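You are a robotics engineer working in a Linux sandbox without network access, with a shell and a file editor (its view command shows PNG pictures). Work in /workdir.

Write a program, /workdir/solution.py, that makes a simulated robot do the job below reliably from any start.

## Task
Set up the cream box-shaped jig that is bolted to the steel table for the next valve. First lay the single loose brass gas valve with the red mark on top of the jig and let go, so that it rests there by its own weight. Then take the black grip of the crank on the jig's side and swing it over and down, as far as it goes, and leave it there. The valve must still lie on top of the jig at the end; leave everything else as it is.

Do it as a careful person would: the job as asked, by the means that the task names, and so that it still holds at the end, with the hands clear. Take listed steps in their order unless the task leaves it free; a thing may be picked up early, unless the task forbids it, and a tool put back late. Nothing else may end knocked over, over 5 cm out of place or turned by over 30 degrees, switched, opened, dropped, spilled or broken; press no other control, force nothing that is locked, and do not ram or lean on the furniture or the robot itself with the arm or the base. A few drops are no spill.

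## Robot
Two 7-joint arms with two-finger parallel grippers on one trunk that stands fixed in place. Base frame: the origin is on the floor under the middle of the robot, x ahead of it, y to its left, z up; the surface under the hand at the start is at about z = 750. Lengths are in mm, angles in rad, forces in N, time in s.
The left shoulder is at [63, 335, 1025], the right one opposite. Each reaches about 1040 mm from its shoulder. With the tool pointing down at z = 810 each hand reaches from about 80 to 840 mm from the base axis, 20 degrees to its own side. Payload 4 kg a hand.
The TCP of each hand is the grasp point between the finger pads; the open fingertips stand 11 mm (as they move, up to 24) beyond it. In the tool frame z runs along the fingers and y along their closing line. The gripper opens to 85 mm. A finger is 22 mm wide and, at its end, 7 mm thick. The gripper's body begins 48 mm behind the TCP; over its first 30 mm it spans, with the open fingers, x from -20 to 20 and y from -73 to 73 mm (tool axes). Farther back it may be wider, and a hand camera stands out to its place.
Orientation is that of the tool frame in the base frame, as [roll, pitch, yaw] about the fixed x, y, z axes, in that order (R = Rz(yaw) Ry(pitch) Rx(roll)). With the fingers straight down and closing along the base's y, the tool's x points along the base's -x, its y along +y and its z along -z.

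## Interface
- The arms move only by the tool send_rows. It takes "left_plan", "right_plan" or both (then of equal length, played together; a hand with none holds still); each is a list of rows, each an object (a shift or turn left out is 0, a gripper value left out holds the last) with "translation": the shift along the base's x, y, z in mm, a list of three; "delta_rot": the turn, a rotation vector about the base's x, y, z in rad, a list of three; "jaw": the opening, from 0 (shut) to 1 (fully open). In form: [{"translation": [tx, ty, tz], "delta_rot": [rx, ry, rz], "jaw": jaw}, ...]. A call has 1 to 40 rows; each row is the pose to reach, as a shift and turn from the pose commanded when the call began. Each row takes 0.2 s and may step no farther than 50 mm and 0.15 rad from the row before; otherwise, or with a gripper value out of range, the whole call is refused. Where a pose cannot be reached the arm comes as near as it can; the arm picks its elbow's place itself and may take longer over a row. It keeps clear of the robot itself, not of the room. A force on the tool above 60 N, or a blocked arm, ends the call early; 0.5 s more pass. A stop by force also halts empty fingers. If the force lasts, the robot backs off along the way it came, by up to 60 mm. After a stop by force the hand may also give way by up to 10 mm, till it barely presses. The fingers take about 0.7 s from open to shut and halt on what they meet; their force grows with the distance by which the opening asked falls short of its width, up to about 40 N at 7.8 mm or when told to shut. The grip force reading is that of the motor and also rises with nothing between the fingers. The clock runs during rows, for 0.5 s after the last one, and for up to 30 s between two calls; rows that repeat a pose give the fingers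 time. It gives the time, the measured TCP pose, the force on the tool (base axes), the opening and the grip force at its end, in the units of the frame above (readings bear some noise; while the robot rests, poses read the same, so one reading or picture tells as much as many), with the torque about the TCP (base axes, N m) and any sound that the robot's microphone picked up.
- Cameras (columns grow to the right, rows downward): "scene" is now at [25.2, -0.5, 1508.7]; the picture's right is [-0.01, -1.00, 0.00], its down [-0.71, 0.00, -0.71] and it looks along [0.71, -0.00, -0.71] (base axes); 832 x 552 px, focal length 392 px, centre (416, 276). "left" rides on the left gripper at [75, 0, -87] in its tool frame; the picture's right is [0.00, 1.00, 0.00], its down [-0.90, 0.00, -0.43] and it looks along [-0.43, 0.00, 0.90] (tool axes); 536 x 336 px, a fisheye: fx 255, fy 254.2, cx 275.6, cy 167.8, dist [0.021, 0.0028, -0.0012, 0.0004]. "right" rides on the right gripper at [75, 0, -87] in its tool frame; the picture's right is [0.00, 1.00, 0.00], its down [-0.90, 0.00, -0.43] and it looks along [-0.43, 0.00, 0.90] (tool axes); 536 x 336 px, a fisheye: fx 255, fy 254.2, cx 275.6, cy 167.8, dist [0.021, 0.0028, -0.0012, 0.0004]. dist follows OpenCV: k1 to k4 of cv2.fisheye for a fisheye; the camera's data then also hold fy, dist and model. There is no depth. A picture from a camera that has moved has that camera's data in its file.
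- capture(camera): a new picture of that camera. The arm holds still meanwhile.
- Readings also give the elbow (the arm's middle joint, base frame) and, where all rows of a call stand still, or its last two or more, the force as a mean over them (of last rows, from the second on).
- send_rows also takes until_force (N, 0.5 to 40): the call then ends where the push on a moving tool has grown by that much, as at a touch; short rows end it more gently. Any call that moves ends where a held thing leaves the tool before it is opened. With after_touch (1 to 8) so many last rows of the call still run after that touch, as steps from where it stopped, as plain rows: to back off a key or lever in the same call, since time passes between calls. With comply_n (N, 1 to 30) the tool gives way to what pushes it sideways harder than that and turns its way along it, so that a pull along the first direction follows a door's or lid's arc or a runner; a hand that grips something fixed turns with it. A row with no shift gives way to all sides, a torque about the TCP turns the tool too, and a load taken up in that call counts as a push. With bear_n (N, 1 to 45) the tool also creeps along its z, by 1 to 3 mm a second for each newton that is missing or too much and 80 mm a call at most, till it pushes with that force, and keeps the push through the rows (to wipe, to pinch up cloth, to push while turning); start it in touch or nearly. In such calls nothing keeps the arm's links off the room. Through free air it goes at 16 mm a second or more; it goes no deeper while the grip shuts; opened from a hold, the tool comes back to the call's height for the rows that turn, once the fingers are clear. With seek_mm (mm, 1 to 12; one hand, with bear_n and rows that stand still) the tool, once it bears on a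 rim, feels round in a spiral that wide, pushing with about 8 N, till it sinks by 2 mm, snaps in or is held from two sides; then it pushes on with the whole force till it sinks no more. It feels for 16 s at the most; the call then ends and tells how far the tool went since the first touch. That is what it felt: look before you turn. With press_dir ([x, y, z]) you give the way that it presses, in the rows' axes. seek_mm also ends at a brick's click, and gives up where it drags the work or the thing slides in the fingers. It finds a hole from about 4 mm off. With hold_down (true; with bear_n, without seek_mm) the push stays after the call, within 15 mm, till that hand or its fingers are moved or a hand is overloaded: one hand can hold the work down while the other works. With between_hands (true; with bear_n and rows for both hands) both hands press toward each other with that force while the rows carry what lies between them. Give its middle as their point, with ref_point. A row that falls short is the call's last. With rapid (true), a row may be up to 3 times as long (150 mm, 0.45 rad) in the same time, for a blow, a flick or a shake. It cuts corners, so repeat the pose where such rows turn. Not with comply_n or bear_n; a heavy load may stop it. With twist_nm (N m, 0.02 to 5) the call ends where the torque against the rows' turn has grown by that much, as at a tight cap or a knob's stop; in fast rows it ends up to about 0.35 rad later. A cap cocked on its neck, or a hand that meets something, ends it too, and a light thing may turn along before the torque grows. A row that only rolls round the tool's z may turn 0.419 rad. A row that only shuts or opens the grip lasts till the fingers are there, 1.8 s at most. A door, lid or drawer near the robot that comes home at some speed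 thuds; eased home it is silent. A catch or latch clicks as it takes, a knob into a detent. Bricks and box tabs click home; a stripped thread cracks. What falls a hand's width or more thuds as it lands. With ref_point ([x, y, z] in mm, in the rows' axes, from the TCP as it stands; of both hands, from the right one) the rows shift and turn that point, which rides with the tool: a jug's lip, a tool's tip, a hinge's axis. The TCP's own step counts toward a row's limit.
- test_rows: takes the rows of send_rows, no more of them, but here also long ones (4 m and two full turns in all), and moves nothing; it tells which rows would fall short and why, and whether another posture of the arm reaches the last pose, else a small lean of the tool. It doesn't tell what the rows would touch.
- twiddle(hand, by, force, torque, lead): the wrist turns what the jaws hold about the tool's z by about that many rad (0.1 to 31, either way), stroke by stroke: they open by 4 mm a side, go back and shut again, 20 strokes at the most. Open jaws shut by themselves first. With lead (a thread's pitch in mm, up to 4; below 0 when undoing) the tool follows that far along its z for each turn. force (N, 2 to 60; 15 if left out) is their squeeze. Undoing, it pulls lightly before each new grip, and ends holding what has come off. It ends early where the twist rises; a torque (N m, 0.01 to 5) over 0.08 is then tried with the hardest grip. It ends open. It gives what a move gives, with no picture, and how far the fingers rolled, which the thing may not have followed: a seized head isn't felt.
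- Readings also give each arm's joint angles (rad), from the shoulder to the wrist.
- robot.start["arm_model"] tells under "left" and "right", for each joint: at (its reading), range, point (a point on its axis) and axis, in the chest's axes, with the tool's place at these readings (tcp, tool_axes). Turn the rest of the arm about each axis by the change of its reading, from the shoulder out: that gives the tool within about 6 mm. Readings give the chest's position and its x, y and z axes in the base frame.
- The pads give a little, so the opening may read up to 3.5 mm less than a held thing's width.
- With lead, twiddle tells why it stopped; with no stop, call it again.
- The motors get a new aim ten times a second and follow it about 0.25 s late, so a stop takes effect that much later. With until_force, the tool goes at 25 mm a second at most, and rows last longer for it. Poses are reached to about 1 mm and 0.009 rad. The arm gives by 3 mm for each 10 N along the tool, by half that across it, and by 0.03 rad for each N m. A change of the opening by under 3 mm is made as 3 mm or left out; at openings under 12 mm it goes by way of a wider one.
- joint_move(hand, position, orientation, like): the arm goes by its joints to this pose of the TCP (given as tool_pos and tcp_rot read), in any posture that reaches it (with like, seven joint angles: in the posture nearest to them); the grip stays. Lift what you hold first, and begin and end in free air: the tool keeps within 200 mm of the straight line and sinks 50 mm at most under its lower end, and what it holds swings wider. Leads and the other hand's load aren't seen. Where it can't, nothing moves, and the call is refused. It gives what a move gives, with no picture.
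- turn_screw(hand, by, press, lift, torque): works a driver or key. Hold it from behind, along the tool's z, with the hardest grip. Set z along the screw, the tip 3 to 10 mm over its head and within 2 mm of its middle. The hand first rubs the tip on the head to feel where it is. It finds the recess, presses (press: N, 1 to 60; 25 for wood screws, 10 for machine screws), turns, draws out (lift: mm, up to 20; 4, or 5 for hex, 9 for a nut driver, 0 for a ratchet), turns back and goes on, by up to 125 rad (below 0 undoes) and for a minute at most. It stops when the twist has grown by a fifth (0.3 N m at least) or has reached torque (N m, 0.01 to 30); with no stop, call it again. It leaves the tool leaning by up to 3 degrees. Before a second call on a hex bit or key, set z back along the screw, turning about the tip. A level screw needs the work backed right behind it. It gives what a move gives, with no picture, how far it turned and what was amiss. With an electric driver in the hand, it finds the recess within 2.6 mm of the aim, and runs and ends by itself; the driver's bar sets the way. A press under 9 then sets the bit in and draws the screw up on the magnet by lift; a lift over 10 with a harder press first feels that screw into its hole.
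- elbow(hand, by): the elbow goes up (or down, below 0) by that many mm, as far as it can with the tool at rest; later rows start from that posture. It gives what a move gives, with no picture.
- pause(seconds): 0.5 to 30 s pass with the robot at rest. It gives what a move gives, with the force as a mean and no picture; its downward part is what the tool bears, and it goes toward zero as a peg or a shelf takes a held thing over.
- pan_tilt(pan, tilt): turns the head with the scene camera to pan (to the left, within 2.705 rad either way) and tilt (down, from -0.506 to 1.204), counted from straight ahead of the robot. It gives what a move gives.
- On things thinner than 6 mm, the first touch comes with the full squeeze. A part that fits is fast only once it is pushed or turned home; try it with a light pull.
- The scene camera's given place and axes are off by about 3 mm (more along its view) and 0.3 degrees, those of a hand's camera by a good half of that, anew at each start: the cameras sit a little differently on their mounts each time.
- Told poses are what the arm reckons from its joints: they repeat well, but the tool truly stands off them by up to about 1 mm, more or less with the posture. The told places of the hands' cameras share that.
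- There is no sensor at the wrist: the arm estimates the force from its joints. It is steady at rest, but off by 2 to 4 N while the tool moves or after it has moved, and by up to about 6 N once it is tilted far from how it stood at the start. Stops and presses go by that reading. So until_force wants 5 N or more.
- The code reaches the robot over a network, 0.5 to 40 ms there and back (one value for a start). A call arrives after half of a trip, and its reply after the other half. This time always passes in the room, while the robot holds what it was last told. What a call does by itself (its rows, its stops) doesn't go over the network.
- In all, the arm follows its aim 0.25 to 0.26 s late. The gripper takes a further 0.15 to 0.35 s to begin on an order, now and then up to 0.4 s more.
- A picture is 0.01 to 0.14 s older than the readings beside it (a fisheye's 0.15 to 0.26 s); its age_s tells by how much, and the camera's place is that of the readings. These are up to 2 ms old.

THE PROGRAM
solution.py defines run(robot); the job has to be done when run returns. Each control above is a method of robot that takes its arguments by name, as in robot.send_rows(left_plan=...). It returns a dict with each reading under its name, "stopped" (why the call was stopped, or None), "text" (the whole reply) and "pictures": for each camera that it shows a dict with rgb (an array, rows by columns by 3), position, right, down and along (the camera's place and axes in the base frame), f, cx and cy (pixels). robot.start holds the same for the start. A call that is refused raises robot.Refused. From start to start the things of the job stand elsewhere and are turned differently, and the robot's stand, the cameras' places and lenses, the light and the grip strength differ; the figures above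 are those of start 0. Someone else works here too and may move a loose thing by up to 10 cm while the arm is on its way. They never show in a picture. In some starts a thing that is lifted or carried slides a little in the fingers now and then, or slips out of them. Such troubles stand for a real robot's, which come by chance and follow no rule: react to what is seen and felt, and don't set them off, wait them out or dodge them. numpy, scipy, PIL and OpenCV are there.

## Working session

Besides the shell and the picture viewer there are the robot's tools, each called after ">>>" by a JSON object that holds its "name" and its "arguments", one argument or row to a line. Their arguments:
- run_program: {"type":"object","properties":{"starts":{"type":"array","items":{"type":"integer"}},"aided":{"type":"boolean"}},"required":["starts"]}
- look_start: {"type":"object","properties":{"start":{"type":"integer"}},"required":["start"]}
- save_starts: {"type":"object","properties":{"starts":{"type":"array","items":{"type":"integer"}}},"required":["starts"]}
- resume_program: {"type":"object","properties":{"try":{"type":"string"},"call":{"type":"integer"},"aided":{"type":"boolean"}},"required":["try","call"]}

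Start 0 reads:
time_s: 0.0
left_tool_pos: [341.9, 158.2, 1202.0]
left_tcp_rot: [3.136, -0.002, -3.135]
left_force: [0.0, 0.0, 0.0]
left_torque: [0.0, 0.0, 0.0]
left_gripper_width: 85.3
left_finger_force: 0.1
left_joint angles: [0.543, 0.058, -0.005, 1.3, 0.003, 1.787, 2.588]
left_elbow: [83.3, 322.0, 1445.1]
right_tool_pos: [421.5, -182.2, 1119.8]
right_tcp_rot: [3.141, 0.0, 3.142]
right_force: [0.0, 0.0, 0.0]
right_torque: [0.0, 0.0, 0.0]
right_gripper_width: 85.3
right_finger_force: 0.1
right_joint angles: [-0.209, 0.264, -0.801, 1.398, 0.188, 1.557, 2.566]
right_elbow: [162.0, -359.0, 1432.0]
chest position: [-0.1, -0.2, 1024.9]
chest axes: [[1.0, 0.0, 0.0], [0.0, 1.0, 0.0], [0.0, 0.0, 1.0]]
head pan, tilt: [-0.005, 0.787]
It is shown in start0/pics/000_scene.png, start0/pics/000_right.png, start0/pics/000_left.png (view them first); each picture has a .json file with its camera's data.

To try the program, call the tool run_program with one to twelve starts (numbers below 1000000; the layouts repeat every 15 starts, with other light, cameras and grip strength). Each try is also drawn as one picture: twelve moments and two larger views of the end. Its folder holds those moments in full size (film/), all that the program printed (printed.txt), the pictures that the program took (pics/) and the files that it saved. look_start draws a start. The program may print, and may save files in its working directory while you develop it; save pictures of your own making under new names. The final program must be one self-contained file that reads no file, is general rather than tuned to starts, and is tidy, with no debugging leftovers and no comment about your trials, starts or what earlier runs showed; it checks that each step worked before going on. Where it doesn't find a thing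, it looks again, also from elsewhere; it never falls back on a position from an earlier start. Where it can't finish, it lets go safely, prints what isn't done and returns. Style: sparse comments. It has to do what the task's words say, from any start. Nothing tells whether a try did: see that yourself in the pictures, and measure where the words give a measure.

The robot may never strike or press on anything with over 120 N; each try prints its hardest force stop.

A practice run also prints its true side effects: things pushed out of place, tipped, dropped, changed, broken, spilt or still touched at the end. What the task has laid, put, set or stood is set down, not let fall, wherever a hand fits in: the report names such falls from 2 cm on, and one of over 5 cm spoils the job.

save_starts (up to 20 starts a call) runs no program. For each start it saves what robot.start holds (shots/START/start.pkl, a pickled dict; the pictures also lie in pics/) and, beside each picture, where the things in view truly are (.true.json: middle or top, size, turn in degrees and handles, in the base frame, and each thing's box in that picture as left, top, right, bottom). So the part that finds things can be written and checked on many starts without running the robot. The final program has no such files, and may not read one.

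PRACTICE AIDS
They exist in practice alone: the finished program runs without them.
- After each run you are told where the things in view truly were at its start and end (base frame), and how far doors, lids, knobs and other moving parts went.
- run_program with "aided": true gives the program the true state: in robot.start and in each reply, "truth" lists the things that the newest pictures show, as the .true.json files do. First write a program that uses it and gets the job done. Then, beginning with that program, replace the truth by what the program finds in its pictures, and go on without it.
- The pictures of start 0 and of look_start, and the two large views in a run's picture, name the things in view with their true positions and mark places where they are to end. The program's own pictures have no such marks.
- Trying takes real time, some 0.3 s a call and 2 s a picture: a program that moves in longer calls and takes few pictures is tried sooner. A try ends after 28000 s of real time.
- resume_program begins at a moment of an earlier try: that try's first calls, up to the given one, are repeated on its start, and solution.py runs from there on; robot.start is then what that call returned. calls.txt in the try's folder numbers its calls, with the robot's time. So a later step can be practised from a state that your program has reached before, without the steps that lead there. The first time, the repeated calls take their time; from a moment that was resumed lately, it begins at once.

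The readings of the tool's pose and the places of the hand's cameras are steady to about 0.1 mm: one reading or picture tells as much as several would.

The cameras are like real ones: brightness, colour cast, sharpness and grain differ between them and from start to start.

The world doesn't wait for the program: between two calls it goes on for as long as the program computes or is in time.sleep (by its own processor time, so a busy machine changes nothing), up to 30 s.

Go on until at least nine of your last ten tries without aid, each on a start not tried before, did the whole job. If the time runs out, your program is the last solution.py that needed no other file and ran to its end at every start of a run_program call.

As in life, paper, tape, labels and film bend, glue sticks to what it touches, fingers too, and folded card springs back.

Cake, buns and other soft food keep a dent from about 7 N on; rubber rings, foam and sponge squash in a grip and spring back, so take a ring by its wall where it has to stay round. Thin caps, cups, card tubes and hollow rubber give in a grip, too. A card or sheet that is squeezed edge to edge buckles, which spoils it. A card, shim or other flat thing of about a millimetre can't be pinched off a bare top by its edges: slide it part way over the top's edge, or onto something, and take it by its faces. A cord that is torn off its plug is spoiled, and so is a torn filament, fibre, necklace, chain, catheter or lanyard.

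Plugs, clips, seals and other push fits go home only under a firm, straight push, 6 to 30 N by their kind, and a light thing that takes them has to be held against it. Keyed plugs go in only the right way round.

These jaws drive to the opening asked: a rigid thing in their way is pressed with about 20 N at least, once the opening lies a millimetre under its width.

```bash
cd /workdir; ls -laR . | head -50; cat start0/pics/*.json
```

```text
.:
total 16
drwxr-xr-x  4 agent agent 4096 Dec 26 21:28 .
drwxr-xr-x 22 root  root  4096 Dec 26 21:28 ..
drwxr-xr-x  2 agent agent 4096 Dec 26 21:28 pics
drwxr-xr-x  3 agent agent 4096 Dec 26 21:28 start0

./pics:
total 8
drwxr-xr-x 2 agent agent 4096 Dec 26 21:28 .
drwxr-xr-x 4 agent agent 4096 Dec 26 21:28 ..

./start0:
total 12
drwxr-xr-x 3 agent agent 4096 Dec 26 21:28 .
drwxr-xr-x 4 agent agent 4096 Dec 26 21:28 ..
drwxr-xr-x 2 agent agent 4096 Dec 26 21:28 pics

./start0/pics:
total 1288
drwxr-xr-x 2 agent agent   4096 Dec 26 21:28 .
drwxr-xr-x 3 agent agent   4096 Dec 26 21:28 ..
-rw-r--r-- 1 agent agent    268 Jan  1  1970 000_left.json
-rw-r--r-- 1 agent agent 250823 Jan  1  1970 000_left.png
-rw-r--r-- 1 agent agent    269 Jan  1  1970 000_right.json
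-rw-r--r-- 1 agent agent 224304 Jan  1  1970 000_right.png
-rw-r--r-- 1 agent agent    191 Jan  1  1970 000_scene.json
-rw-r--r-- 1 agent agent 815393 Jan  1  1970 000_scene.png
{"position": [266.5, 157.5, 1290.0], "right": [-0.0076, 1.0, 0.0049], "down": [0.9037, 0.0047, 0.4283], "along": [0.4282, 0.0077, -0.9037], "f": 255.0, "cx": 275.6, "cy": 167.8, "fy": 254.2, "dist": [0.021, 0.0028, -0.0012, 0.0004], "model": "fisheye", "age_s": 0.198}{"position": [344.8, -182.6, 1207.1], "right": [-0.0005, 1.0, 0.0005], "down": [0.9032, 0.0002, 0.4292], "along": [0.4292, 0.0007, -0.9032], "f": 255.0, "cx": 275.6, "cy": 167.8, "fy": 254.2, "dist": [0.021, 0.0028, -0.0012, 0.0004], "model": "fisheye", "age_s": 0.247}{"position": [25.2, -0.5, 1508.7], "right": [-0.006, -1.0, 0.0], "down": [-0.7085, 0.0043, -0.7057], "along": [0.7057, -0.0042, -0.7085], "f": 391.9, "cx": 416.0, "cy": 276.0, "age_s": 0.079}
```

View /workdir/start0/pics/000_scene.png

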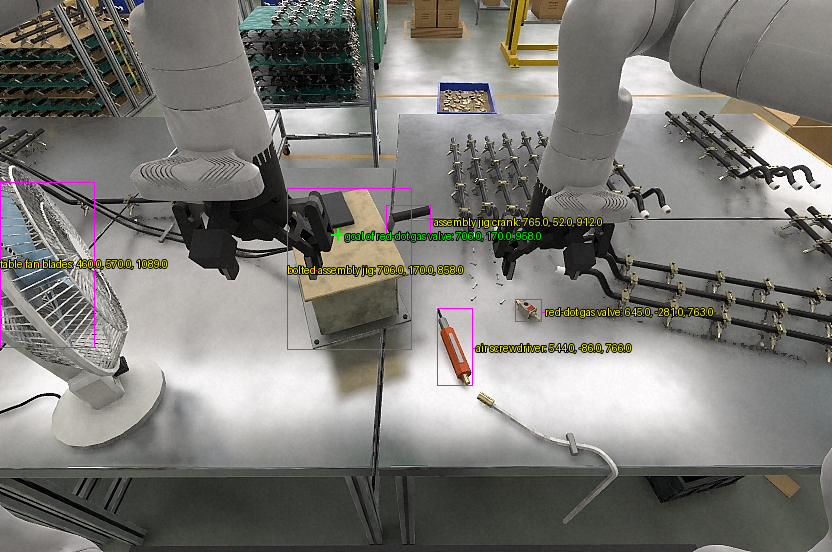

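View /workdir/start0/pics/000_right.png

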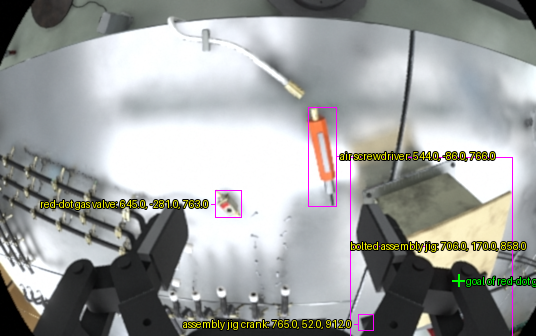

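View /workdir/start0/pics/000_left.png

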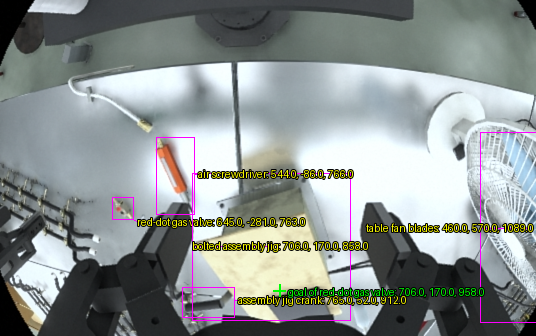

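>>> {"name": "save_starts", "arguments": {
  "starts": [0,1,2,3,4,5,6,7,8,9,10,11,12,13,14,15,16,17,18,19]
}}

```text
shots/0: start.pkl, pics/000_scene.true.json, pics/000_right.true.json, pics/000_left.true.json
shots/1: start.pkl, pics/000_scene.true.json, pics/000_right.true.json, pics/000_left.true.json
shots/2: start.pkl, pics/000_scene.true.json, pics/000_right.true.json, pics/000_left.true.json
shots/3: start.pkl, pics/000_scene.true.json, pics/000_right.true.json, pics/000_left.true.json
shots/4: start.pkl, pics/000_scene.true.json, pics/000_right.true.json, pics/000_left.true.json
shots/5: start.pkl, pics/000_scene.true.json, pics/000_right.true.json, pics/000_left.true.json
shots/6: start.pkl, pics/000_scene.true.json, pics/000_right.true.json, pics/000_left.true.json
shots/7: start.pkl, pics/000_scene.true.json, pics/000_right.true.json, pics/000_left.true.json
shots/8: start.pkl, pics/000_scene.true.json, pics/000_right.true.json, pics/000_left.true.json
shots/9: start.pkl, pics/000_scene.true.json, pics/000_right.true.json, pics/000_left.true.json
shots/10: start.pkl, pics/000_scene.true.json, pics/000_right.true.json, pics/000_left.true.json
shots/11: start.pkl, pics/000_scene.true.json, pics/000_right.true.json, pics/000_left.true.json
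shots/12: start.pkl, pics/000_scene.true.json, pics/000_right.true.json, pics/000_left.true.json
shots/13: start.pkl, pics/000_scene.true.json, pics/000_right.true.json, pics/000_left.true.json
shots/14: start.pkl, pics/000_scene.true.json, pics/000_right.true.json, pics/000_left.true.json
shots/15: start.pkl, pics/000_scene.true.json, pics/000_right.true.json, pics/000_left.true.json
shots/16: start.pkl, pics/000_scene.true.json, pics/000_right.true.json, pics/000_left.true.json
shots/17: start.pkl, pics/000_scene.true.json, pics/000_right.true.json, pics/000_left.true.json
shots/18: start.pkl, pics/000_scene.true.json, pics/000_right.true.json, pics/000_left.true.json
shots/19: start.pkl, pics/000_scene.true.json, pics/000_right.true.json, pics/000_left.true.json
```

```bash
cd /workdir; ls -R shots/0; for f in shots/0/pics/*.true.json; do echo $f; cat $f; echo; done; python3 -c "
import pickle
d=pickle.load(open('shots/0/start.pkl','rb'))
for k,v in d.items():
    if k=='pictures':
        for c,p in v.items(): print(c,{a:(b.shape if hasattr(b,'shape') and b.ndim==3 else b) for a,b in p.items()})
    else: print(k,repr(v))
"; nproc; free -g; python3 -V; pip list 2>/dev/null
```

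```text
shots/0:
pics
start.pkl

shots/0/pics:
000_left.json
000_left.png
000_left.true.json
000_right.json
000_right.png
000_right.true.json
000_scene.json
000_scene.png
000_scene.true.json
shots/0/pics/000_left.true.json
{"time_s": 0.0, "things": [{"name": "red-dot gas valve", "centre": [645.0, -281.0, 763.0], "size": [78.0, 24.0, 26.0], "yaw": 35.0, "tilt": 0, "foot_top_z": [750.0, 776.0], "box": [112, 197, 133, 219]}, {"name": "bolted assembly jig", "centre": [706.0, 170.0, 858.0], "size": [392.0, 328.0, 217.0], "yaw": 0.0, "tilt": 0, "foot_top_z": [750.0, 967.0], "box": [192, 173, 350, 320]}, {"name": "assembly jig crank", "centre": [765.0, 52.0, 912.0], "handles": [[734.0, 0.0, 990.0]], "moves": "turns", "axis": [-0.34, 0.94, 0.0], "pivot": [797.0, 76.0, 850.0], "now": -0.0, "shut_open": [0.0, 100.0], "box": [182, 287, 234, 317]}, {"name": "air screwdriver", "centre": [544.0, -86.0, 766.0], "size": [210.0, 31.0, 31.0], "yaw": 15.0, "tilt": 0, "foot_top_z": [750.0, 781.0], "box": [156, 137, 194, 214]}, {"name": "table fan blades", "centre": [460.0, 570.0, 1089.0], "moves": "turns", "axis": [-0.64, 0.77, 0.0], "pivot": [460.0, 570.0, 1089.0], "now": -0.0, "shut_open": [0.0, 360.0], "box": [480, 132, 573, 322]}]}
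shots/0/pics/000_right.true.json
{"time_s": 0.0, "things": [{"name": "red-dot gas valve", "centre": [645.0, -281.0, 763.0], "size": [78.0, 24.0, 26.0], "yaw": 35.0, "tilt": 0, "foot_top_z": [750.0, 776.0], "box": [215, 190, 241, 217]}, {"name": "bolted assembly jig", "centre": [706.0, 170.0, 858.0], "size": [392.0, 328.0, 217.0], "yaw": 0.0, "tilt": 0, "foot_top_z": [750.0, 967.0], "box": [350, 157, 512, 339]}, {"name": "assembly jig crank", "centre": [765.0, 52.0, 912.0], "handles": [[734.0, 0.0, 990.0]], "moves": "turns", "axis": [-0.34, 0.94, 0.0], "pivot": [797.0, 76.0, 850.0], "now": -0.0, "shut_open": [0.0, 100.0], "box": [358, 314, 373, 330]}, {"name": "air screwdriver", "centre": [544.0, -86.0, 766.0], "size": [210.0, 31.0, 31.0], "yaw": 15.0, "tilt": 0, "foot_top_z": [750.0, 781.0], "box": [308, 107, 336, 206]}, {"name": "table fan blades", "centre": [460.0, 570.0, 1089.0], "moves": "turns", "axis": [-0.64, 0.77, 0.0], "pivot": [460.0, 570.0, 1089.0], "now": -0.0, "shut_open": [0.0, 360.0]}]}
shots/0/pics/000_scene.true.json
{"time_s": 0.0, "things": [{"name": "red-dot gas valve", "centre": [645.0, -281.0, 763.0], "size": [78.0, 24.0, 26.0], "yaw": 35.0, "tilt": 0, "foot_top_z": [750.0, 776.0], "box": [515, 299, 541, 321]}, {"name": "bolted assembly jig", "centre": [706.0, 170.0, 858.0], "size": [392.0, 328.0, 217.0], "yaw": 0.0, "tilt": 0, "foot_top_z": [750.0, 967.0], "box": [287, 188, 411, 349]}, {"name": "assembly jig crank", "centre": [765.0, 52.0, 912.0], "handles": [[734.0, 0.0, 990.0]], "moves": "turns", "axis": [-0.34, 0.94, 0.0], "pivot": [797.0, 76.0, 850.0], "now": -0.0, "shut_open": [0.0, 100.0], "box": [386, 205, 430, 236]}, {"name": "air screwdriver", "centre": [544.0, -86.0, 766.0], "size": [210.0, 31.0, 31.0], "yaw": 15.0, "tilt": 0, "foot_top_z":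 [750.0, 781.0], "box": [437, 308, 472, 385]}, {"name": "table fan blades", "centre": [460.0, 570.0, 1089.0], "moves": "turns", "axis": [-0.64, 0.77, 0.0], "pivot": [460.0, 570.0, 1089.0], "now": -0.0, "shut_open": [0.0, 360.0], "box": [0, 182, 94, 347]}]}
stopped None
text 'time_s: 0.0\nleft_tool_pos: [341.9, 158.2, 1202.0]\nleft_tcp_rot: [3.136, -0.002, -3.135]\nleft_force: [0.0, 0.0, 0.0]\nleft_torque: [0.0, 0.0, 0.0]\nleft_gripper_width: 85.3\nleft_finger_force: 0.1\nleft_joint angles: [0.543, 0.058, -0.005, 1.3, 0.003, 1.787, 2.588]\nleft_elbow: [83.3, 322.0, 1445.1]\nright_tool_pos: [421.5, -182.2, 1119.8]\nright_tcp_rot: [3.141, 0.0, 3.142]\nright_force: [0.0, 0.0, 0.0]\nright_torque: [0.0, 0.0, 0.0]\nright_gripper_width: 85.3\nright_finger_force: 0.1\nright_joint angles: [-0.209, 0.264, -0.801, 1.398, 0.188, 1.557, 2.566]\nright_elbow: [162.0, -359.0, 1432.0]\nchest position: [-0.1, -0.2, 1024.9]\nchest axes: [[1.0, 0.0, 0.0], [0.0, 1.0, 0.0], [0.0, 0.0, 1.0]]\nhead pan, tilt: [-0.005, 0.787]'
time_s 0.0
left_tool_pos [341.9, 158.2, 1202.0]
left_tcp_rot [3.136, -0.002, -3.135]
left_force [0.0, 0.0, 0.0]
left_torque [0.0, 0.0, 0.0]
left_gripper_width 85.3
left_finger_force 0.1
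left_joint angles [0.543, 0.058, -0.005, 1.3, 0.003, 1.787, 2.588]
left_elbow [83.3, 322.0, 1445.1]
right_tool_pos [421.5, -182.2, 1119.8]
right_tcp_rot [3.141, 0.0, 3.142]
right_force [0.0, 0.0, 0.0]
right_torque [0.0, 0.0, 0.0]
right_gripper_width 85.3
right_finger_force 0.1
right_joint angles [-0.209, 0.264, -0.801, 1.398, 0.188, 1.557, 2.566]
right_elbow [162.0, -359.0, 1432.0]
chest position [-0.1, -0.2, 1024.9]
chest axes [[1.0, 0.0, 0.0], [0.0, 1.0, 0.0], [0.0, 0.0, 1.0]]
head pan, tilt [-0.005, 0.787]
scene {'position': array([ 2.5200e+01, -5.0000e-01,  1.5087e+03]), 'right': array([-0.006, -1.   ,  0.   ]), 'down': array([-0.7085,  0.0043, -0.7057]), 'along': array([ 0.7057, -0.0042, -0.7085]), 'f': 391.9, 'cx': 416.0, 'cy': 276.0, 'age_s': 0.079, 'rgb': (552, 832, 3)}
right {'position': array([ 344.8, -182.6, 1207.1]), 'right': array([-5.e-04,  1.e+00,  5.e-04]), 'down': array([9.032e-01, 2.000e-04, 4.292e-01]), 'along': array([ 4.292e-01,  7.000e-04, -9.032e-01]), 'f': 255.0, 'cx': 275.6, 'cy': 167.8, 'fy': 254.2, 'dist': array([ 0.021 ,  0.0028, -0.0012,  0.0004]), 'model': 'fisheye', 'age_s': 0.247, 'rgb': (336, 536, 3)}
left {'position': array([ 266.5,  157.5, 1290. ]), 'right': array([-0.0076,  1.    ,  0.0049]), 'down': array([0.9037, 0.0047, 0.4283]), 'along': array([ 0.4282,  0.0077, -0.9037]), 'f': 255.0, 'cx': 275.6, 'cy': 167.8, 'fy': 254.2, 'dist': array([ 0.021 ,  0.0028, -0.0012,  0.0004]), 'model': 'fisheye', 'age_s': 0.198, 'rgb': (336, 536, 3)}
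arm_model {'left': {'at': [0.54192, 0.05707, -0.00524, 1.30062, 0.00384, 1.78757, 2.58867], 'range': [[-3.05433, 3.05433], [-2.19911, 2.19911], [-3.05433, 3.05433], [0.03491, 2.53073], [-3.05433, 3.05433], [-2.04204, 2.04204], [-3.05433, 3.05433]], 'point': [[60.0, 330.0, -128.4], [62.8, 334.6, 0.0], [76.4, 333.9, 210.0], [83.3, 322.2, 420.1], [254.0, 210.8, 464.2], [342.3, 156.8, 486.6], [342.0, 157.5, 319.1]], 'axis': [[0.0, 0.0, -1.0], [0.5158, 0.8567, 0.0], [0.0489, -0.0295, 0.9984], [0.5203, 0.854, -0.0003], [0.8347, -0.5085, 0.2115], [0.5196, 0.8544, 0.0035], [-0.0014, 0.0049, -1.0]], 'slides': [False, False, False, False, False, False, False], 'tcp': [341.8, 158.2, 177.1], 'tool_axes': [[-1.0, -0.0065, 0.0014], [-0.0065, 1.0, 0.0049], [-0.0014, 0.0049, -1.0]]}, 'right': {'at': [-0.20961, 0.26407, -0.80058, 1.39853, 0.1878, 1.55736, 2.56511], 'range': [[-3.05433, 3.05433], [-2.19911, 2.19911], [-3.05433, 3.05433], [0.03491, 2.53073], [-3.05433, 3.05433], [-2.04204, 2.04204], [-3.05433, 3.05433]], 'point': [[60.0, -330.0, -128.4], [58.9, -335.3, 0.0], [111.3, -352.9, 203.1], [161.6, -359.1, 407.4], [333.0, -240.3, 405.7], [421.7, -182.5, 404.3], [421.5, -182.2, 236.8]], 'axis': [[0.0, 0.0, 1.0], [0.208, 0.9781, 0.0], [-0.2554, 0.0543, -0.9653], [-0.5329, 0.8252, 0.1874], [-0.8386, -0.5446, 0.0137], [-0.5446, 0.8387, 0.0008], [0.0005, -0.0006, 1.0]], 'slides': [False, False, False, False, False, False, False], 'tcp': [421.5, -182.2, 94.8], 'tool_axes': [[-1.0, 0.0005, 0.0005], [0.0005, 1.0, 0.0006], [-0.0005, 0.0006, -1.0]]}}
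2
               total        used        free      shared  buff/cache   available
Mem:               3           0           3           0           0           3
Swap:              0           0           0
Python 3.13.15
```

```bash
cd /workdir; cat > tab.py <<'E'
import json,pickle,sys,glob,numpy as np
for s in sorted(int(x.split('/')[1]) for x in glob.glob('shots/*')):
    T={}
    for c in('left','right','scene'):
        for t in json.load(open(f'shots/{s}/pics/000_{c}.true.json'))['things']: T[t['name']]=t
    d=pickle.load(open(f'shots/{s}/start.pkl','rb'))
    v=T.get('red-dot gas valve',{});j=T['bolted assembly jig'];c=T.get('assembly jig crank',{});a=T.get('air screwdriver',{})
    print(s,'V',v.get('centre'),v.get('yaw'),v.get('size'),'J',j['centre'],j['size'],j['yaw'],'C',c.get('handles'),c.get('axis'),c.get('pivot'),c.get('now'),'S',a.get('centre'),a.get('yaw'))
    print('    ',d['left_tool_pos'],d['right_tool_pos'],d['pictures']['scene']['position'],d['head pan, tilt'],d['chest position'],[ (k,T[k]['centre']) for k in T if k not in('red-dot gas valve','bolted assembly jig','assembly jig crank','air screwdriver')])
E
python3 tab.py; python3 -c "
import cv2,scipy,numpy,PIL;print(cv2.__version__,scipy.__version__,numpy.__version__,PIL.__version__)
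import numpy as np
for k in range(0,20,4):
    ims=[cv2.imread(f'shots/{s}/pics/000_scene.png') for s in range(k,k+4)]
    cv2.imwrite(f'/tmp/m{k}.png',np.vstack([np.hstack(ims[:2]),np.hstack(ims[2:])]))
"
```

```text
0 V [645.0, -281.0, 763.0] 35.0 [78.0, 24.0, 26.0] J [706.0, 170.0, 858.0] [392.0, 328.0, 217.0] 0.0 C [[734.0, 0.0, 990.0]] [-0.34, 0.94, 0.0] [797.0, 76.0, 850.0] -0.0 S [544.0, -86.0, 766.0] 15.0
     [341.9, 158.2, 1202.0] [421.5, -182.2, 1119.8] [ 2.5200e+01 -5.0000e-01  1.5087e+03] [-0.005, 0.787] [-0.1, -0.2, 1024.9] [('table fan blades', [460.0, 570.0, 1089.0])]
1 V [517.0, -262.0, 763.0] -89.0 [78.0, 24.0, 26.0] J [706.0, 120.0, 858.0] [392.0, 328.0, 217.0] 0.0 C [[734.0, -50.0, 990.0]] [-0.34, 0.94, 0.0] [797.0, 26.0, 850.0] -0.0 S [544.0, -136.0, 766.0] 15.0
     [417.3, 193.8, 1118.3] [426.8, -171.2, 1118.9] [  24.9    8.6 1509. ] [0.106, 0.784] [-0.0, 0.1, 1024.6] [('table fan blades', [460.0, 520.0, 1089.0]), ('table fan', [460.0, 533.0, 1015.0]), ('table fan speed dial', [447.0, 536.0, 829.0])]
2 V [783.0, 15.0, 763.0] -10.0 [78.0, 24.0, 26.0] J [656.0, 270.0, 858.0] [392.0, 328.0, 217.0] 0.0 C [[684.0, 100.0, 990.0]] [-0.34, 0.94, 0.0] [747.0, 176.0, 850.0] -0.0 S [494.0, 14.0, 766.0] 15.0
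     [389.5, 244.2, 1162.9] [367.0, -81.8, 1153.7] [  25.7   24.3 1516.5] [0.29, 0.693] [0.0, 0.1, 1024.9] [('table fan blades', [410.0, 670.0, 1089.0])]
3 V [508.0, -318.0, 763.0] 122.0 [78.0, 24.0, 26.0] J [706.0, 120.0, 858.0] [392.0, 328.0, 217.0] 0.0 C [[734.0, -50.0, 990.0]] [-0.34, 0.94, 0.0] [797.0, 26.0, 850.0] -0.0 S None None
     [438.9, 137.8, 1119.2] [332.5, -176.6, 1183.3] [1.9000e+01 1.0000e-01 1.4992e+03] [0.002, 0.909] [0.2, 0.0, 1024.8] [('table fan blades', [460.0, 520.0, 1089.0]), ('table fan', [460.0, 533.0, 1015.0])]
4 V [752.0, -125.0, 763.0] -24.0 [78.0, 24.0, 26.0] J [706.0, 120.0, 858.0] [392.0, 328.0, 217.0] 0.0 C [[734.0, -50.0, 990.0]] [-0.34, 0.94, 0.0] [797.0, 26.0, 850.0] -0.0 S None None
     [354.4, 124.4, 1160.9] [346.8, -146.6, 1197.1] [  27.4    4.6 1513. ] [0.054, 0.735] [0.2, -0.1, 1024.9] [('table fan blades', [460.0, 520.0, 1089.0]), ('table fan', [460.0, 533.0, 1015.0])]
5 V [495.0, -225.0, 763.0] -83.0 [78.0, 24.0, 26.0] J [706.0, 170.0, 858.0] [392.0, 328.0, 217.0] 0.0 C [[734.0, 0.0, 990.0]] [-0.34, 0.94, 0.0] [797.0, 76.0, 850.0] -0.0 S [544.0, -86.0, 766.0] 15.0
     [425.0, 175.2, 1119.2] [438.0, -138.0, 1119.6] [  21.3   17.2 1505.3] [0.22, 0.831] [0.0, 0.2, 1024.7] [('table fan blades', [460.0, 570.0, 1089.0]), ('table fan', [460.0, 583.0, 1015.0])]
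6 V [609.0, -312.0, 763.0] 180.0 [78.0, 24.0, 26.0] J [706.0, 70.0, 858.0] [392.0, 328.0, 217.0] 0.0 C [[734.0, -100.0, 990.0]] [-0.34, 0.94, 0.0] [797.0, -24.0, 850.0] -0.0 S [544.0, -186.0, 766.0] 15.0
     [444.3, 117.9, 1118.9] [393.0, -239.7, 1153.9] [  27.3    3.4 1512.7] [0.04, 0.738] [0.1, 0.0, 1025.0] [('table fan blades', [460.0, 470.0, 1089.0]), ('table fan', [460.0, 483.0, 1015.0])]
7 V [491.0, -230.0, 763.0] -70.0 [78.0, 24.0, 26.0] J [706.0, 170.0, 858.0] [392.0, 328.0, 217.0] 0.0 C [[734.0, 0.0, 990.0]] [-0.34, 0.94, 0.0] [797.0, 76.0, 850.0] -0.0 S [544.0, -86.0, 766.0] 15.0
     [407.0, 212.7, 1119.5] [416.5, -195.3, 1119.4] [  26.1   24.6 1517.7] [0.291, 0.679] [0.0, -0.1, 1024.7] [('table fan blades', [460.0, 570.0, 1089.0]), ('table fan', [460.0, 583.0, 1015.0])]
8 V [785.0, -186.0, 763.0] 99.0 [78.0, 24.0, 26.0] J [706.0, 70.0, 858.0] [392.0, 328.0, 217.0] 0.0 C [[734.0, -100.0, 990.0]] [-0.34, 0.94, 0.0] [797.0, -24.0, 850.0] -0.0 S [544.0, -186.0, 766.0] 15.0
     [348.7, 141.0, 1186.8] [414.7, -198.6, 1149.2] [  27.   -12.6 1514. ] [-0.152, 0.724] [0.0, 0.0, 1024.9] [('table fan blades', [460.0, 470.0, 1089.0]), ('table fan', [460.0, 483.0, 1015.0])]
9 V [810.0, -128.0, 763.0] -168.0 [78.0, 24.0, 26.0] J [706.0, 120.0, 858.0] [392.0, 328.0, 217.0] 0.0 C [[734.0, -50.0, 990.0]] [-0.34, 0.94, 0.0] [797.0, 26.0, 850.0] -0.0 S [544.0, -136.0, 766.0] 15.0
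     [347.3, 144.0, 1208.1] [409.2, -210.7, 1152.4] [  19.7   33.9 1511.7] [0.421, 0.75] [0.1, -0.1, 1024.6] [('table fan blades', [460.0, 520.0, 1089.0]), ('table fan', [460.0, 533.0, 1015.0])]
10 V [660.0, -302.0, 763.0] -179.0 [78.0, 24.0, 26.0] J [706.0, 170.0, 858.0] [392.0, 328.0, 217.0] 0.0 C [[734.0, 0.0, 990.0]] [-0.34, 0.94, 0.0] [797.0, 76.0, 850.0] -0.0 S None None
     [348.5, 141.2, 1189.2] [346.5, -146.6, 1183.3] [  26.6  -11.4 1512.9] [-0.138, 0.737] [-0.1, -0.0, 1024.8] []
11 V [393.0, -337.0, 763.0] -21.0 [78.0, 24.0, 26.0] J [706.0, 70.0, 858.0] [392.0, 328.0, 217.0] 0.0 C [[734.0, -100.0, 990.0]] [-0.34, 0.94, 0.0] [797.0, -24.0, 850.0] -0.0 S None None
     [369.3, 75.4, 1156.6] [332.3, -175.6, 1177.2] [  20.8  -16.7 1504.4] [-0.215, 0.841] [0.0, 0.0, 1025.0] [('table fan blades', [460.0, 470.0, 1089.0]), ('table fan', [460.0, 483.0, 1015.0])]
12 V [489.0, -197.0, 763.0] 157.0 [78.0, 24.0, 26.0] J [656.0, 270.0, 858.0] [392.0, 328.0, 217.0] 0.0 C [[684.0, 100.0, 990.0]] [-0.34, 0.94, 0.0] [747.0, 176.0, 850.0] -0.0 S [494.0, 14.0, 766.0] 15.0
     [370.5, 272.3, 1193.6] [363.4, -97.8, 1180.0] [   7.5   29.4 1493. ] [0.435, 0.995] [-0.2, 0.0, 1024.8] [('table fan blades', [410.0, 670.0, 1089.0]), ('table fan', [410.0, 683.0, 1015.0])]
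13 V [545.0, -323.0, 763.0] -19.0 [78.0, 24.0, 26.0] J [706.0, 120.0, 858.0] [392.0, 328.0, 217.0] 0.0 C [[734.0, -50.0, 990.0]] [-0.34, 0.94, 0.0] [797.0, 26.0, 850.0] -0.0 S None None
     [362.6, 100.2, 1150.3] [321.5, -195.3, 1192.4] [  24.4  -12.9 1509. ] [-0.159, 0.784] [-0.2, -0.1, 1025.0] [('table fan blades', [460.0, 520.0, 1089.0])]
14 V [550.0, -159.0, 763.0] -153.0 [78.0, 24.0, 26.0] J [656.0, 270.0, 858.0] [392.0, 328.0, 217.0] 0.0 C [[684.0, 100.0, 990.0]] [-0.34, 0.94, 0.0] [747.0, 176.0, 850.0] -0.0 S [494.0, 14.0, 766.0] 15.0
     [389.3, 245.1, 1185.8] [439.5, -134.8, 1119.1] [  20.2   13.3 1502.4] [0.173, 0.867] [-0.0, -0.1, 1024.8] [('table fan blades', [410.0, 670.0, 1089.0])]
15 V [645.0, -281.0, 763.0] 35.0 [78.0, 24.0, 26.0] J [706.0, 170.0, 858.0] [392.0, 328.0, 217.0] 0.0 C [[734.0, 0.0, 990.0]] [-0.34, 0.94, 0.0] [797.0, 76.0, 850.0] -0.0 S [544.0, -86.0, 766.0] 15.0
     [424.5, 176.5, 1119.0] [432.4, -156.2, 1145.2] [  23.6  -12.  1507.4] [-0.15, 0.803] [0.0, 0.2, 1024.8] [('table fan blades', [460.0, 570.0, 1089.0]), ('table fan', [460.0, 583.0, 1015.0])]
16 V [517.0, -262.0, 763.0] -89.0 [78.0, 24.0, 26.0] J [706.0, 120.0, 858.0] [392.0, 328.0, 217.0] 0.0 C [[734.0, -50.0, 990.0]] [-0.34, 0.94, 0.0] [797.0, 26.0, 850.0] -0.0 S [544.0, -136.0, 766.0] 15.0
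     [437.1, 143.3, 1119.3] [421.3, -184.5, 1119.0] [  27.9    8.7 1514.7] [0.103, 0.716] [0.2, 0.0, 1024.8] [('table fan blades', [460.0, 520.0, 1089.0]), ('table fan', [460.0, 533.0, 1015.0])]
17 V [783.0, 15.0, 763.0] -10.0 [78.0, 24.0, 26.0] J [656.0, 270.0, 858.0] [392.0, 328.0, 217.0] 0.0 C [[684.0, 100.0, 990.0]] [-0.34, 0.94, 0.0] [747.0, 176.0, 850.0] -0.0 S [494.0, 14.0, 766.0] 15.0
     [358.8, 287.5, 1186.0] [370.5, -65.8, 1192.7] [  15.5   29.2 1502.2] [0.387, 0.869] [0.3, 0.0, 1024.8] [('table fan blades', [410.0, 670.0, 1089.0]), ('table fan', [410.0, 683.0, 1015.0])]
18 V [508.0, -318.0, 763.0] 122.0 [78.0, 24.0, 26.0] J [706.0, 120.0, 858.0] [392.0, 328.0, 217.0] 0.0 C [[734.0, -50.0, 990.0]] [-0.34, 0.94, 0.0] [797.0, 26.0, 850.0] -0.0 S [544.0, -136.0, 766.0] 15.0
     [440.3, 131.4, 1119.1] [427.2, -170.2, 1119.1] [  30.1    9.7 1520. ] [0.112, 0.653] [0.0, 0.0, 1024.8] [('table fan blades', [460.0, 520.0, 1089.0]), ('table fan', [460.0, 533.0, 1015.0])]
19 V [752.0, -125.0, 763.0] -24.0 [78.0, 24.0, 26.0] J [706.0, 120.0, 858.0] [392.0, 328.0, 217.0] 0.0 C [[734.0, -50.0, 990.0]] [-0.34, 0.94, 0.0] [797.0, 26.0, 850.0] -0.0 S None None
     [408.1, 210.8, 1152.4] [352.6, -129.0, 1194.8] [  25.4   17.4 1512.5] [0.211, 0.74] [-0.1, -0.0, 1024.8] [('table fan blades', [460.0, 520.0, 1089.0]), ('table fan', [460.0, 533.0, 1015.0])]
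4.12.0 1.16.1 2.3.5 12.3.0
```

View /tmp/m0.png

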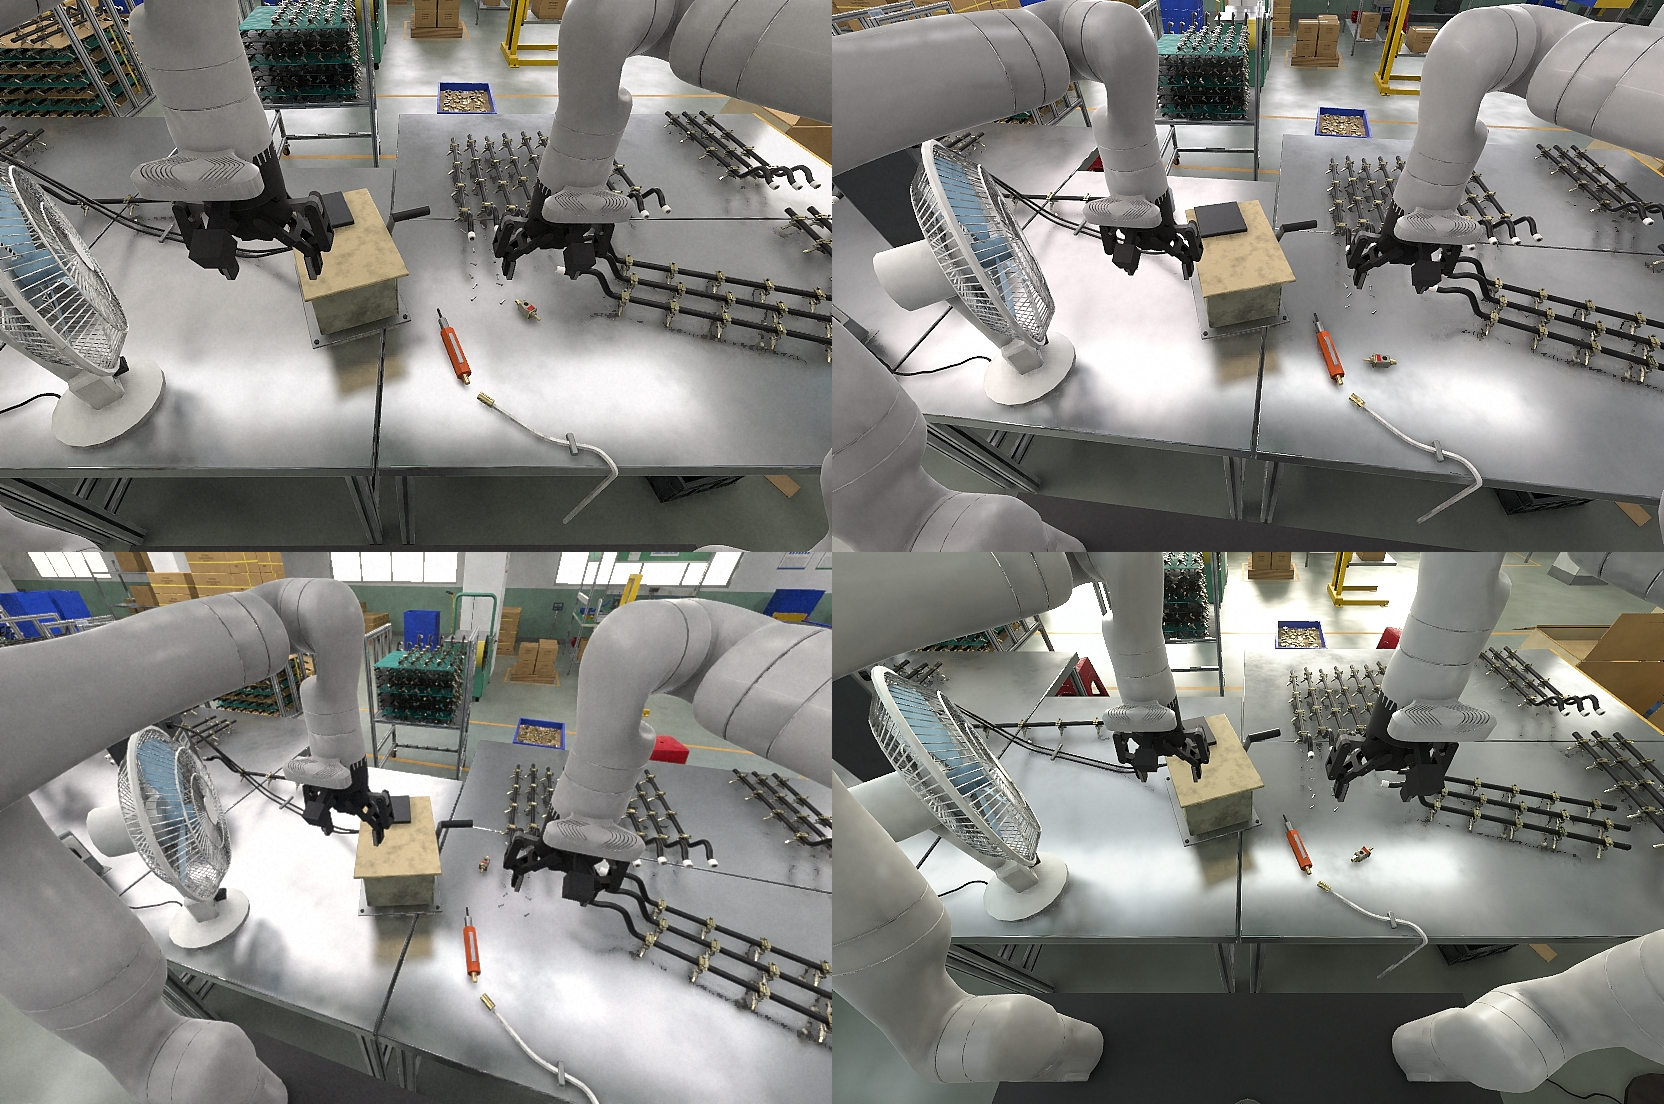

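View /tmp/m8.png

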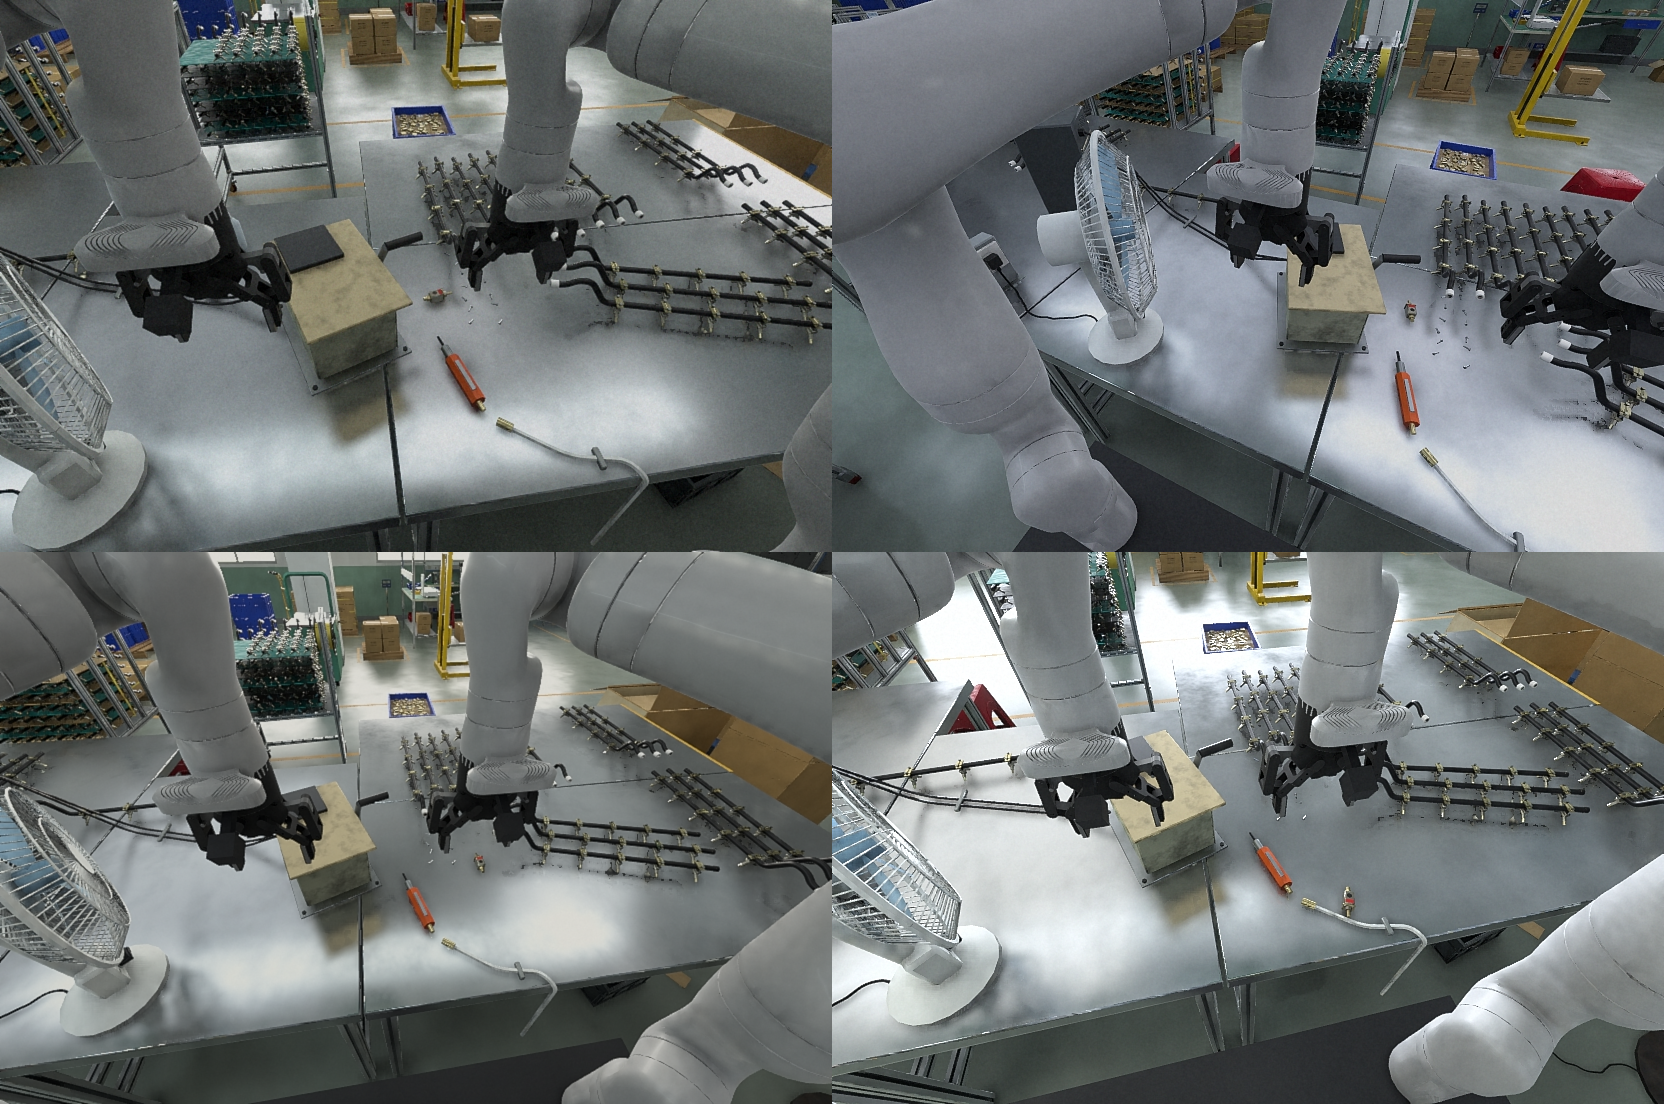

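```bash
cd /workdir; python3 -c "
import cv2,json,numpy as np
out=[]
for s in (1,2,7,5,6,14):
    im=cv2.imread(f'shots/{s}/pics/000_scene.png')
    T={t['name']:t for t in json.load(open(f'shots/{s}/pics/000_scene.true.json'))['things']}
    b=T['bolted assembly jig']['box'];cx=(b[0]+b[2])//2+15;cy=(b[1]+b[3])//2
    out.append(cv2.resize(im[cy-90:cy+90,cx-90:cx+90],None,fx=3,fy=3,interpolation=cv2.INTER_CUBIC))
cv2.imwrite('/tmp/z.png',np.vstack([np.hstack(out[:3]),np.hstack(out[3:])]))
"
```

```text
(no output)
```

View /tmp/z.png

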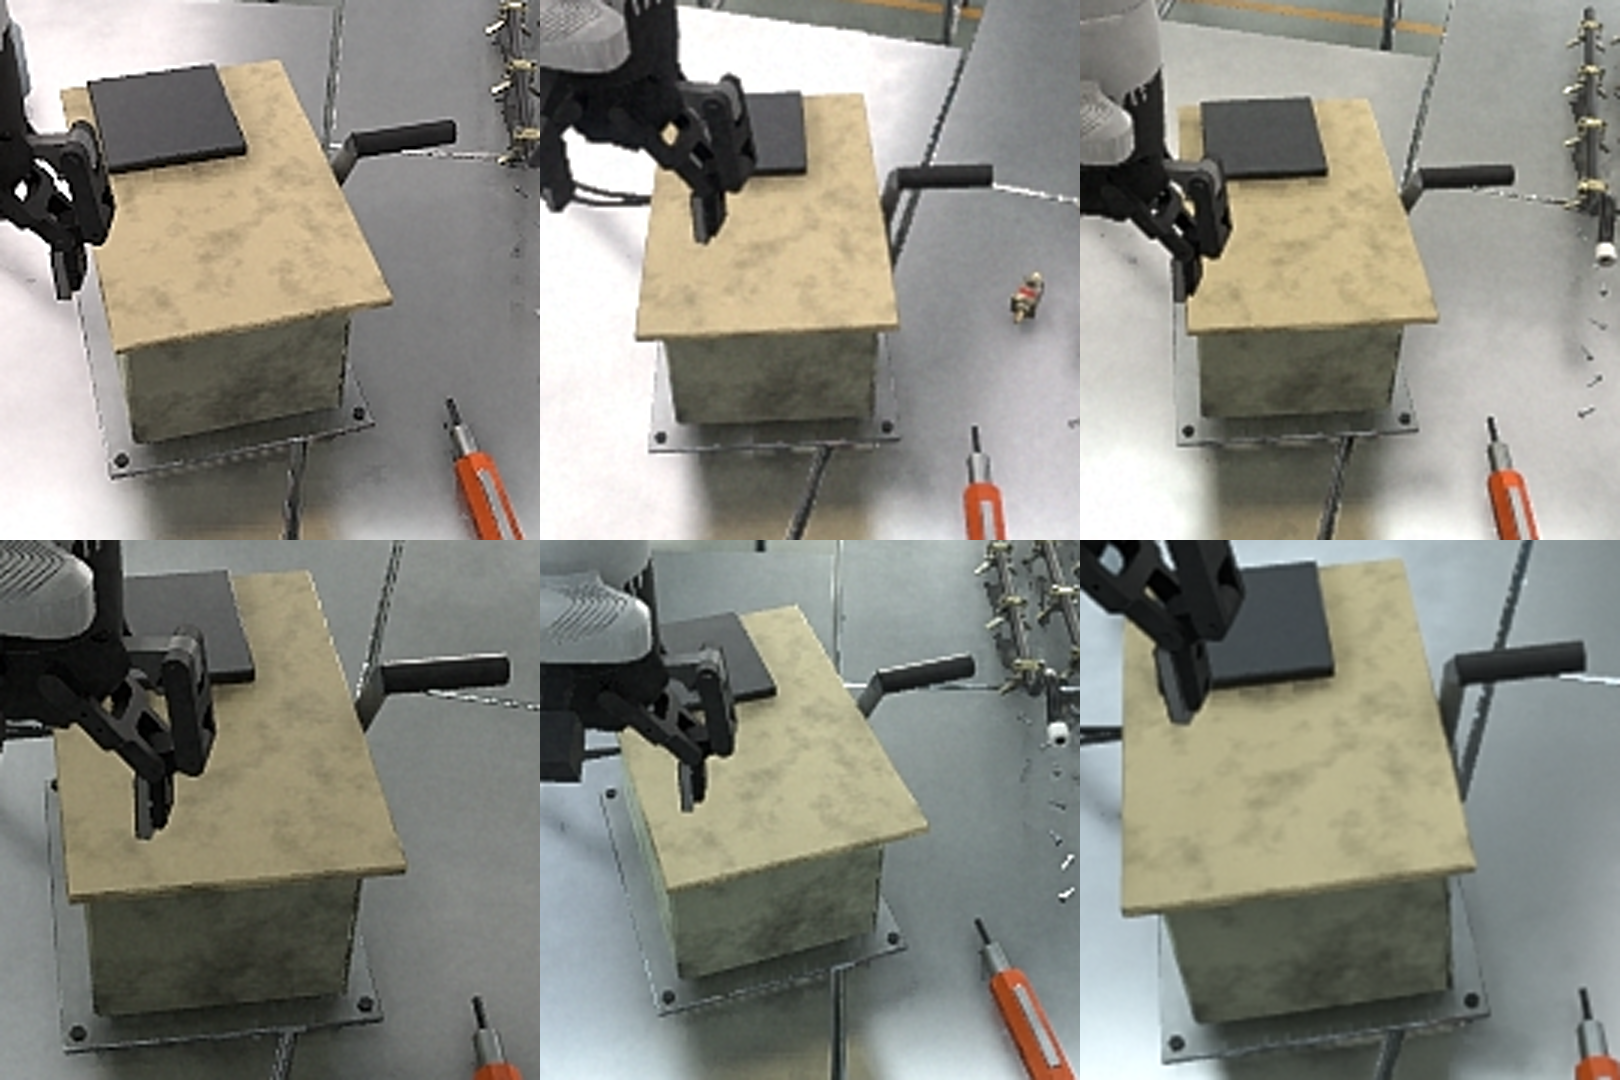

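```bash
cd /workdir; cat > solution.py <<'E'
import numpy as np, pickle
from scipy.spatial.transform import Rotation as Rot

def unit(v):
    v=np.asarray(v,float); return v/np.linalg.norm(v)
def frame(z,x):
    z=unit(z); x=unit(np.asarray(x,float)-z*np.dot(x,z)); return np.column_stack([x,np.cross(z,x),z])

class A:
    def __init__(s,robot):
        s.r=robot; s.last=robot.start
        s.cmd={h:(np.array(s.last[h+'_tool_pos']),Rot.from_euler('xyz',s.last[h+'_tcp_rot']).as_matrix()) for h in('left','right')}
    def rows(s,h,p,R,jaw=None,step=40,ang=.12):
        p0,R0=s.cmd[h]; d=np.asarray(p)-p0; w=Rot.from_matrix(R@R0.T).as_rotvec()
        n=int(max(1,np.ceil(np.linalg.norm(d)/step),np.ceil(np.linalg.norm(w)/ang)))
        rows=[dict(translation=(d*k/n).tolist(),delta_rot=(w*k/n).tolist()) for k in range(1,n+1)]
        if jaw is not None:
            for r in rows: r['jaw']=jaw
        return rows
    def move(s,h,p,R,jaw=None,step=40,ang=.12,**kw):
        s.last=s.r.send_rows(**{h+'_plan':s.rows(h,p,R,jaw,step,ang)},**kw)
        s.cmd[h]=(np.asarray(p,float),R)
        print('MOVE',h,np.round(p),'->',s.last[h+'_tool_pos'],s.last['stopped'],s.last[h+'_joint angles'],list(s.last.get('pictures',{})))
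        return s.last

def run(robot):
    a=A(robot)
    T={t['name']:t for t in robot.start['truth']} if isinstance(robot.start['truth'],list) else robot.start['truth']
    print(T)
    D=frame([0,0,-1],[-1,0,0])
    r=a.move('left',[200,200,1220],D,0.0)
    print(r['text']); print(r.keys())
    a.move('right',[220,-260,1220],D,1.0)
    r=robot.pan_tilt(pan=0.0,tilt=0.8); print(r['text'],r.keys())
    r=robot.capture(camera='scene'); print(r['text'],r.keys())
    V=np.array(T['red-dot gas valve']['centre'])
    for h in (250,150,90):
        a.move('right',V+[0,0,h],D)
        robot.capture(camera='right')
    a.move('right',V+[0,0,400],D)
    c=T['assembly jig crank']; P=np.array(c['pivot']); H=np.array(c['handles'][0]); v=unit(c['axis']); Z=np.array([0,0,1.]); u=np.cross(v,Z)
    J=np.array(T['bolted assembly jig']['centre'])
    z=unit(u*np.sin(.3)-Z*np.cos(.3))
    a.move('right',[J[0]-100,J[1]-60,1150],frame(z,-u))
    robot.capture(camera='right')
    a.move('right',H-120*u+120*Z,frame(z,-u))
    robot.capture(camera='right')
    z=unit(u*np.cos(.6)-Z*np.sin(.6))
    R=frame(z,-v)
    print(robot.test_rows(right_plan=a.rows('right',H-150*z,R)))
    a.move('right',H-150*z,R)
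    robot.capture(camera='right')
    robot.capture(camera='scene')
    a.move('right',H-60*z-10*v,R)
    robot.capture(camera='right')
    E=P+153*u+60*Z-60*v
    for pitch in (.2,.3,.4,.5,.6,.7):
        z=unit(u*np.cos(pitch)-Z*np.sin(pitch))
        print(pitch,robot.test_rows(right_plan=a.rows('right',E,frame(z,-v))))
    z=unit(v*np.cos(.6)-Z*np.sin(.6))
    a.move('right',H-100*u-200*v+50*Z,frame(unit(z+.8*u),-v-u))
    robot.capture(camera='right')
E
```

```text
(no output)
```

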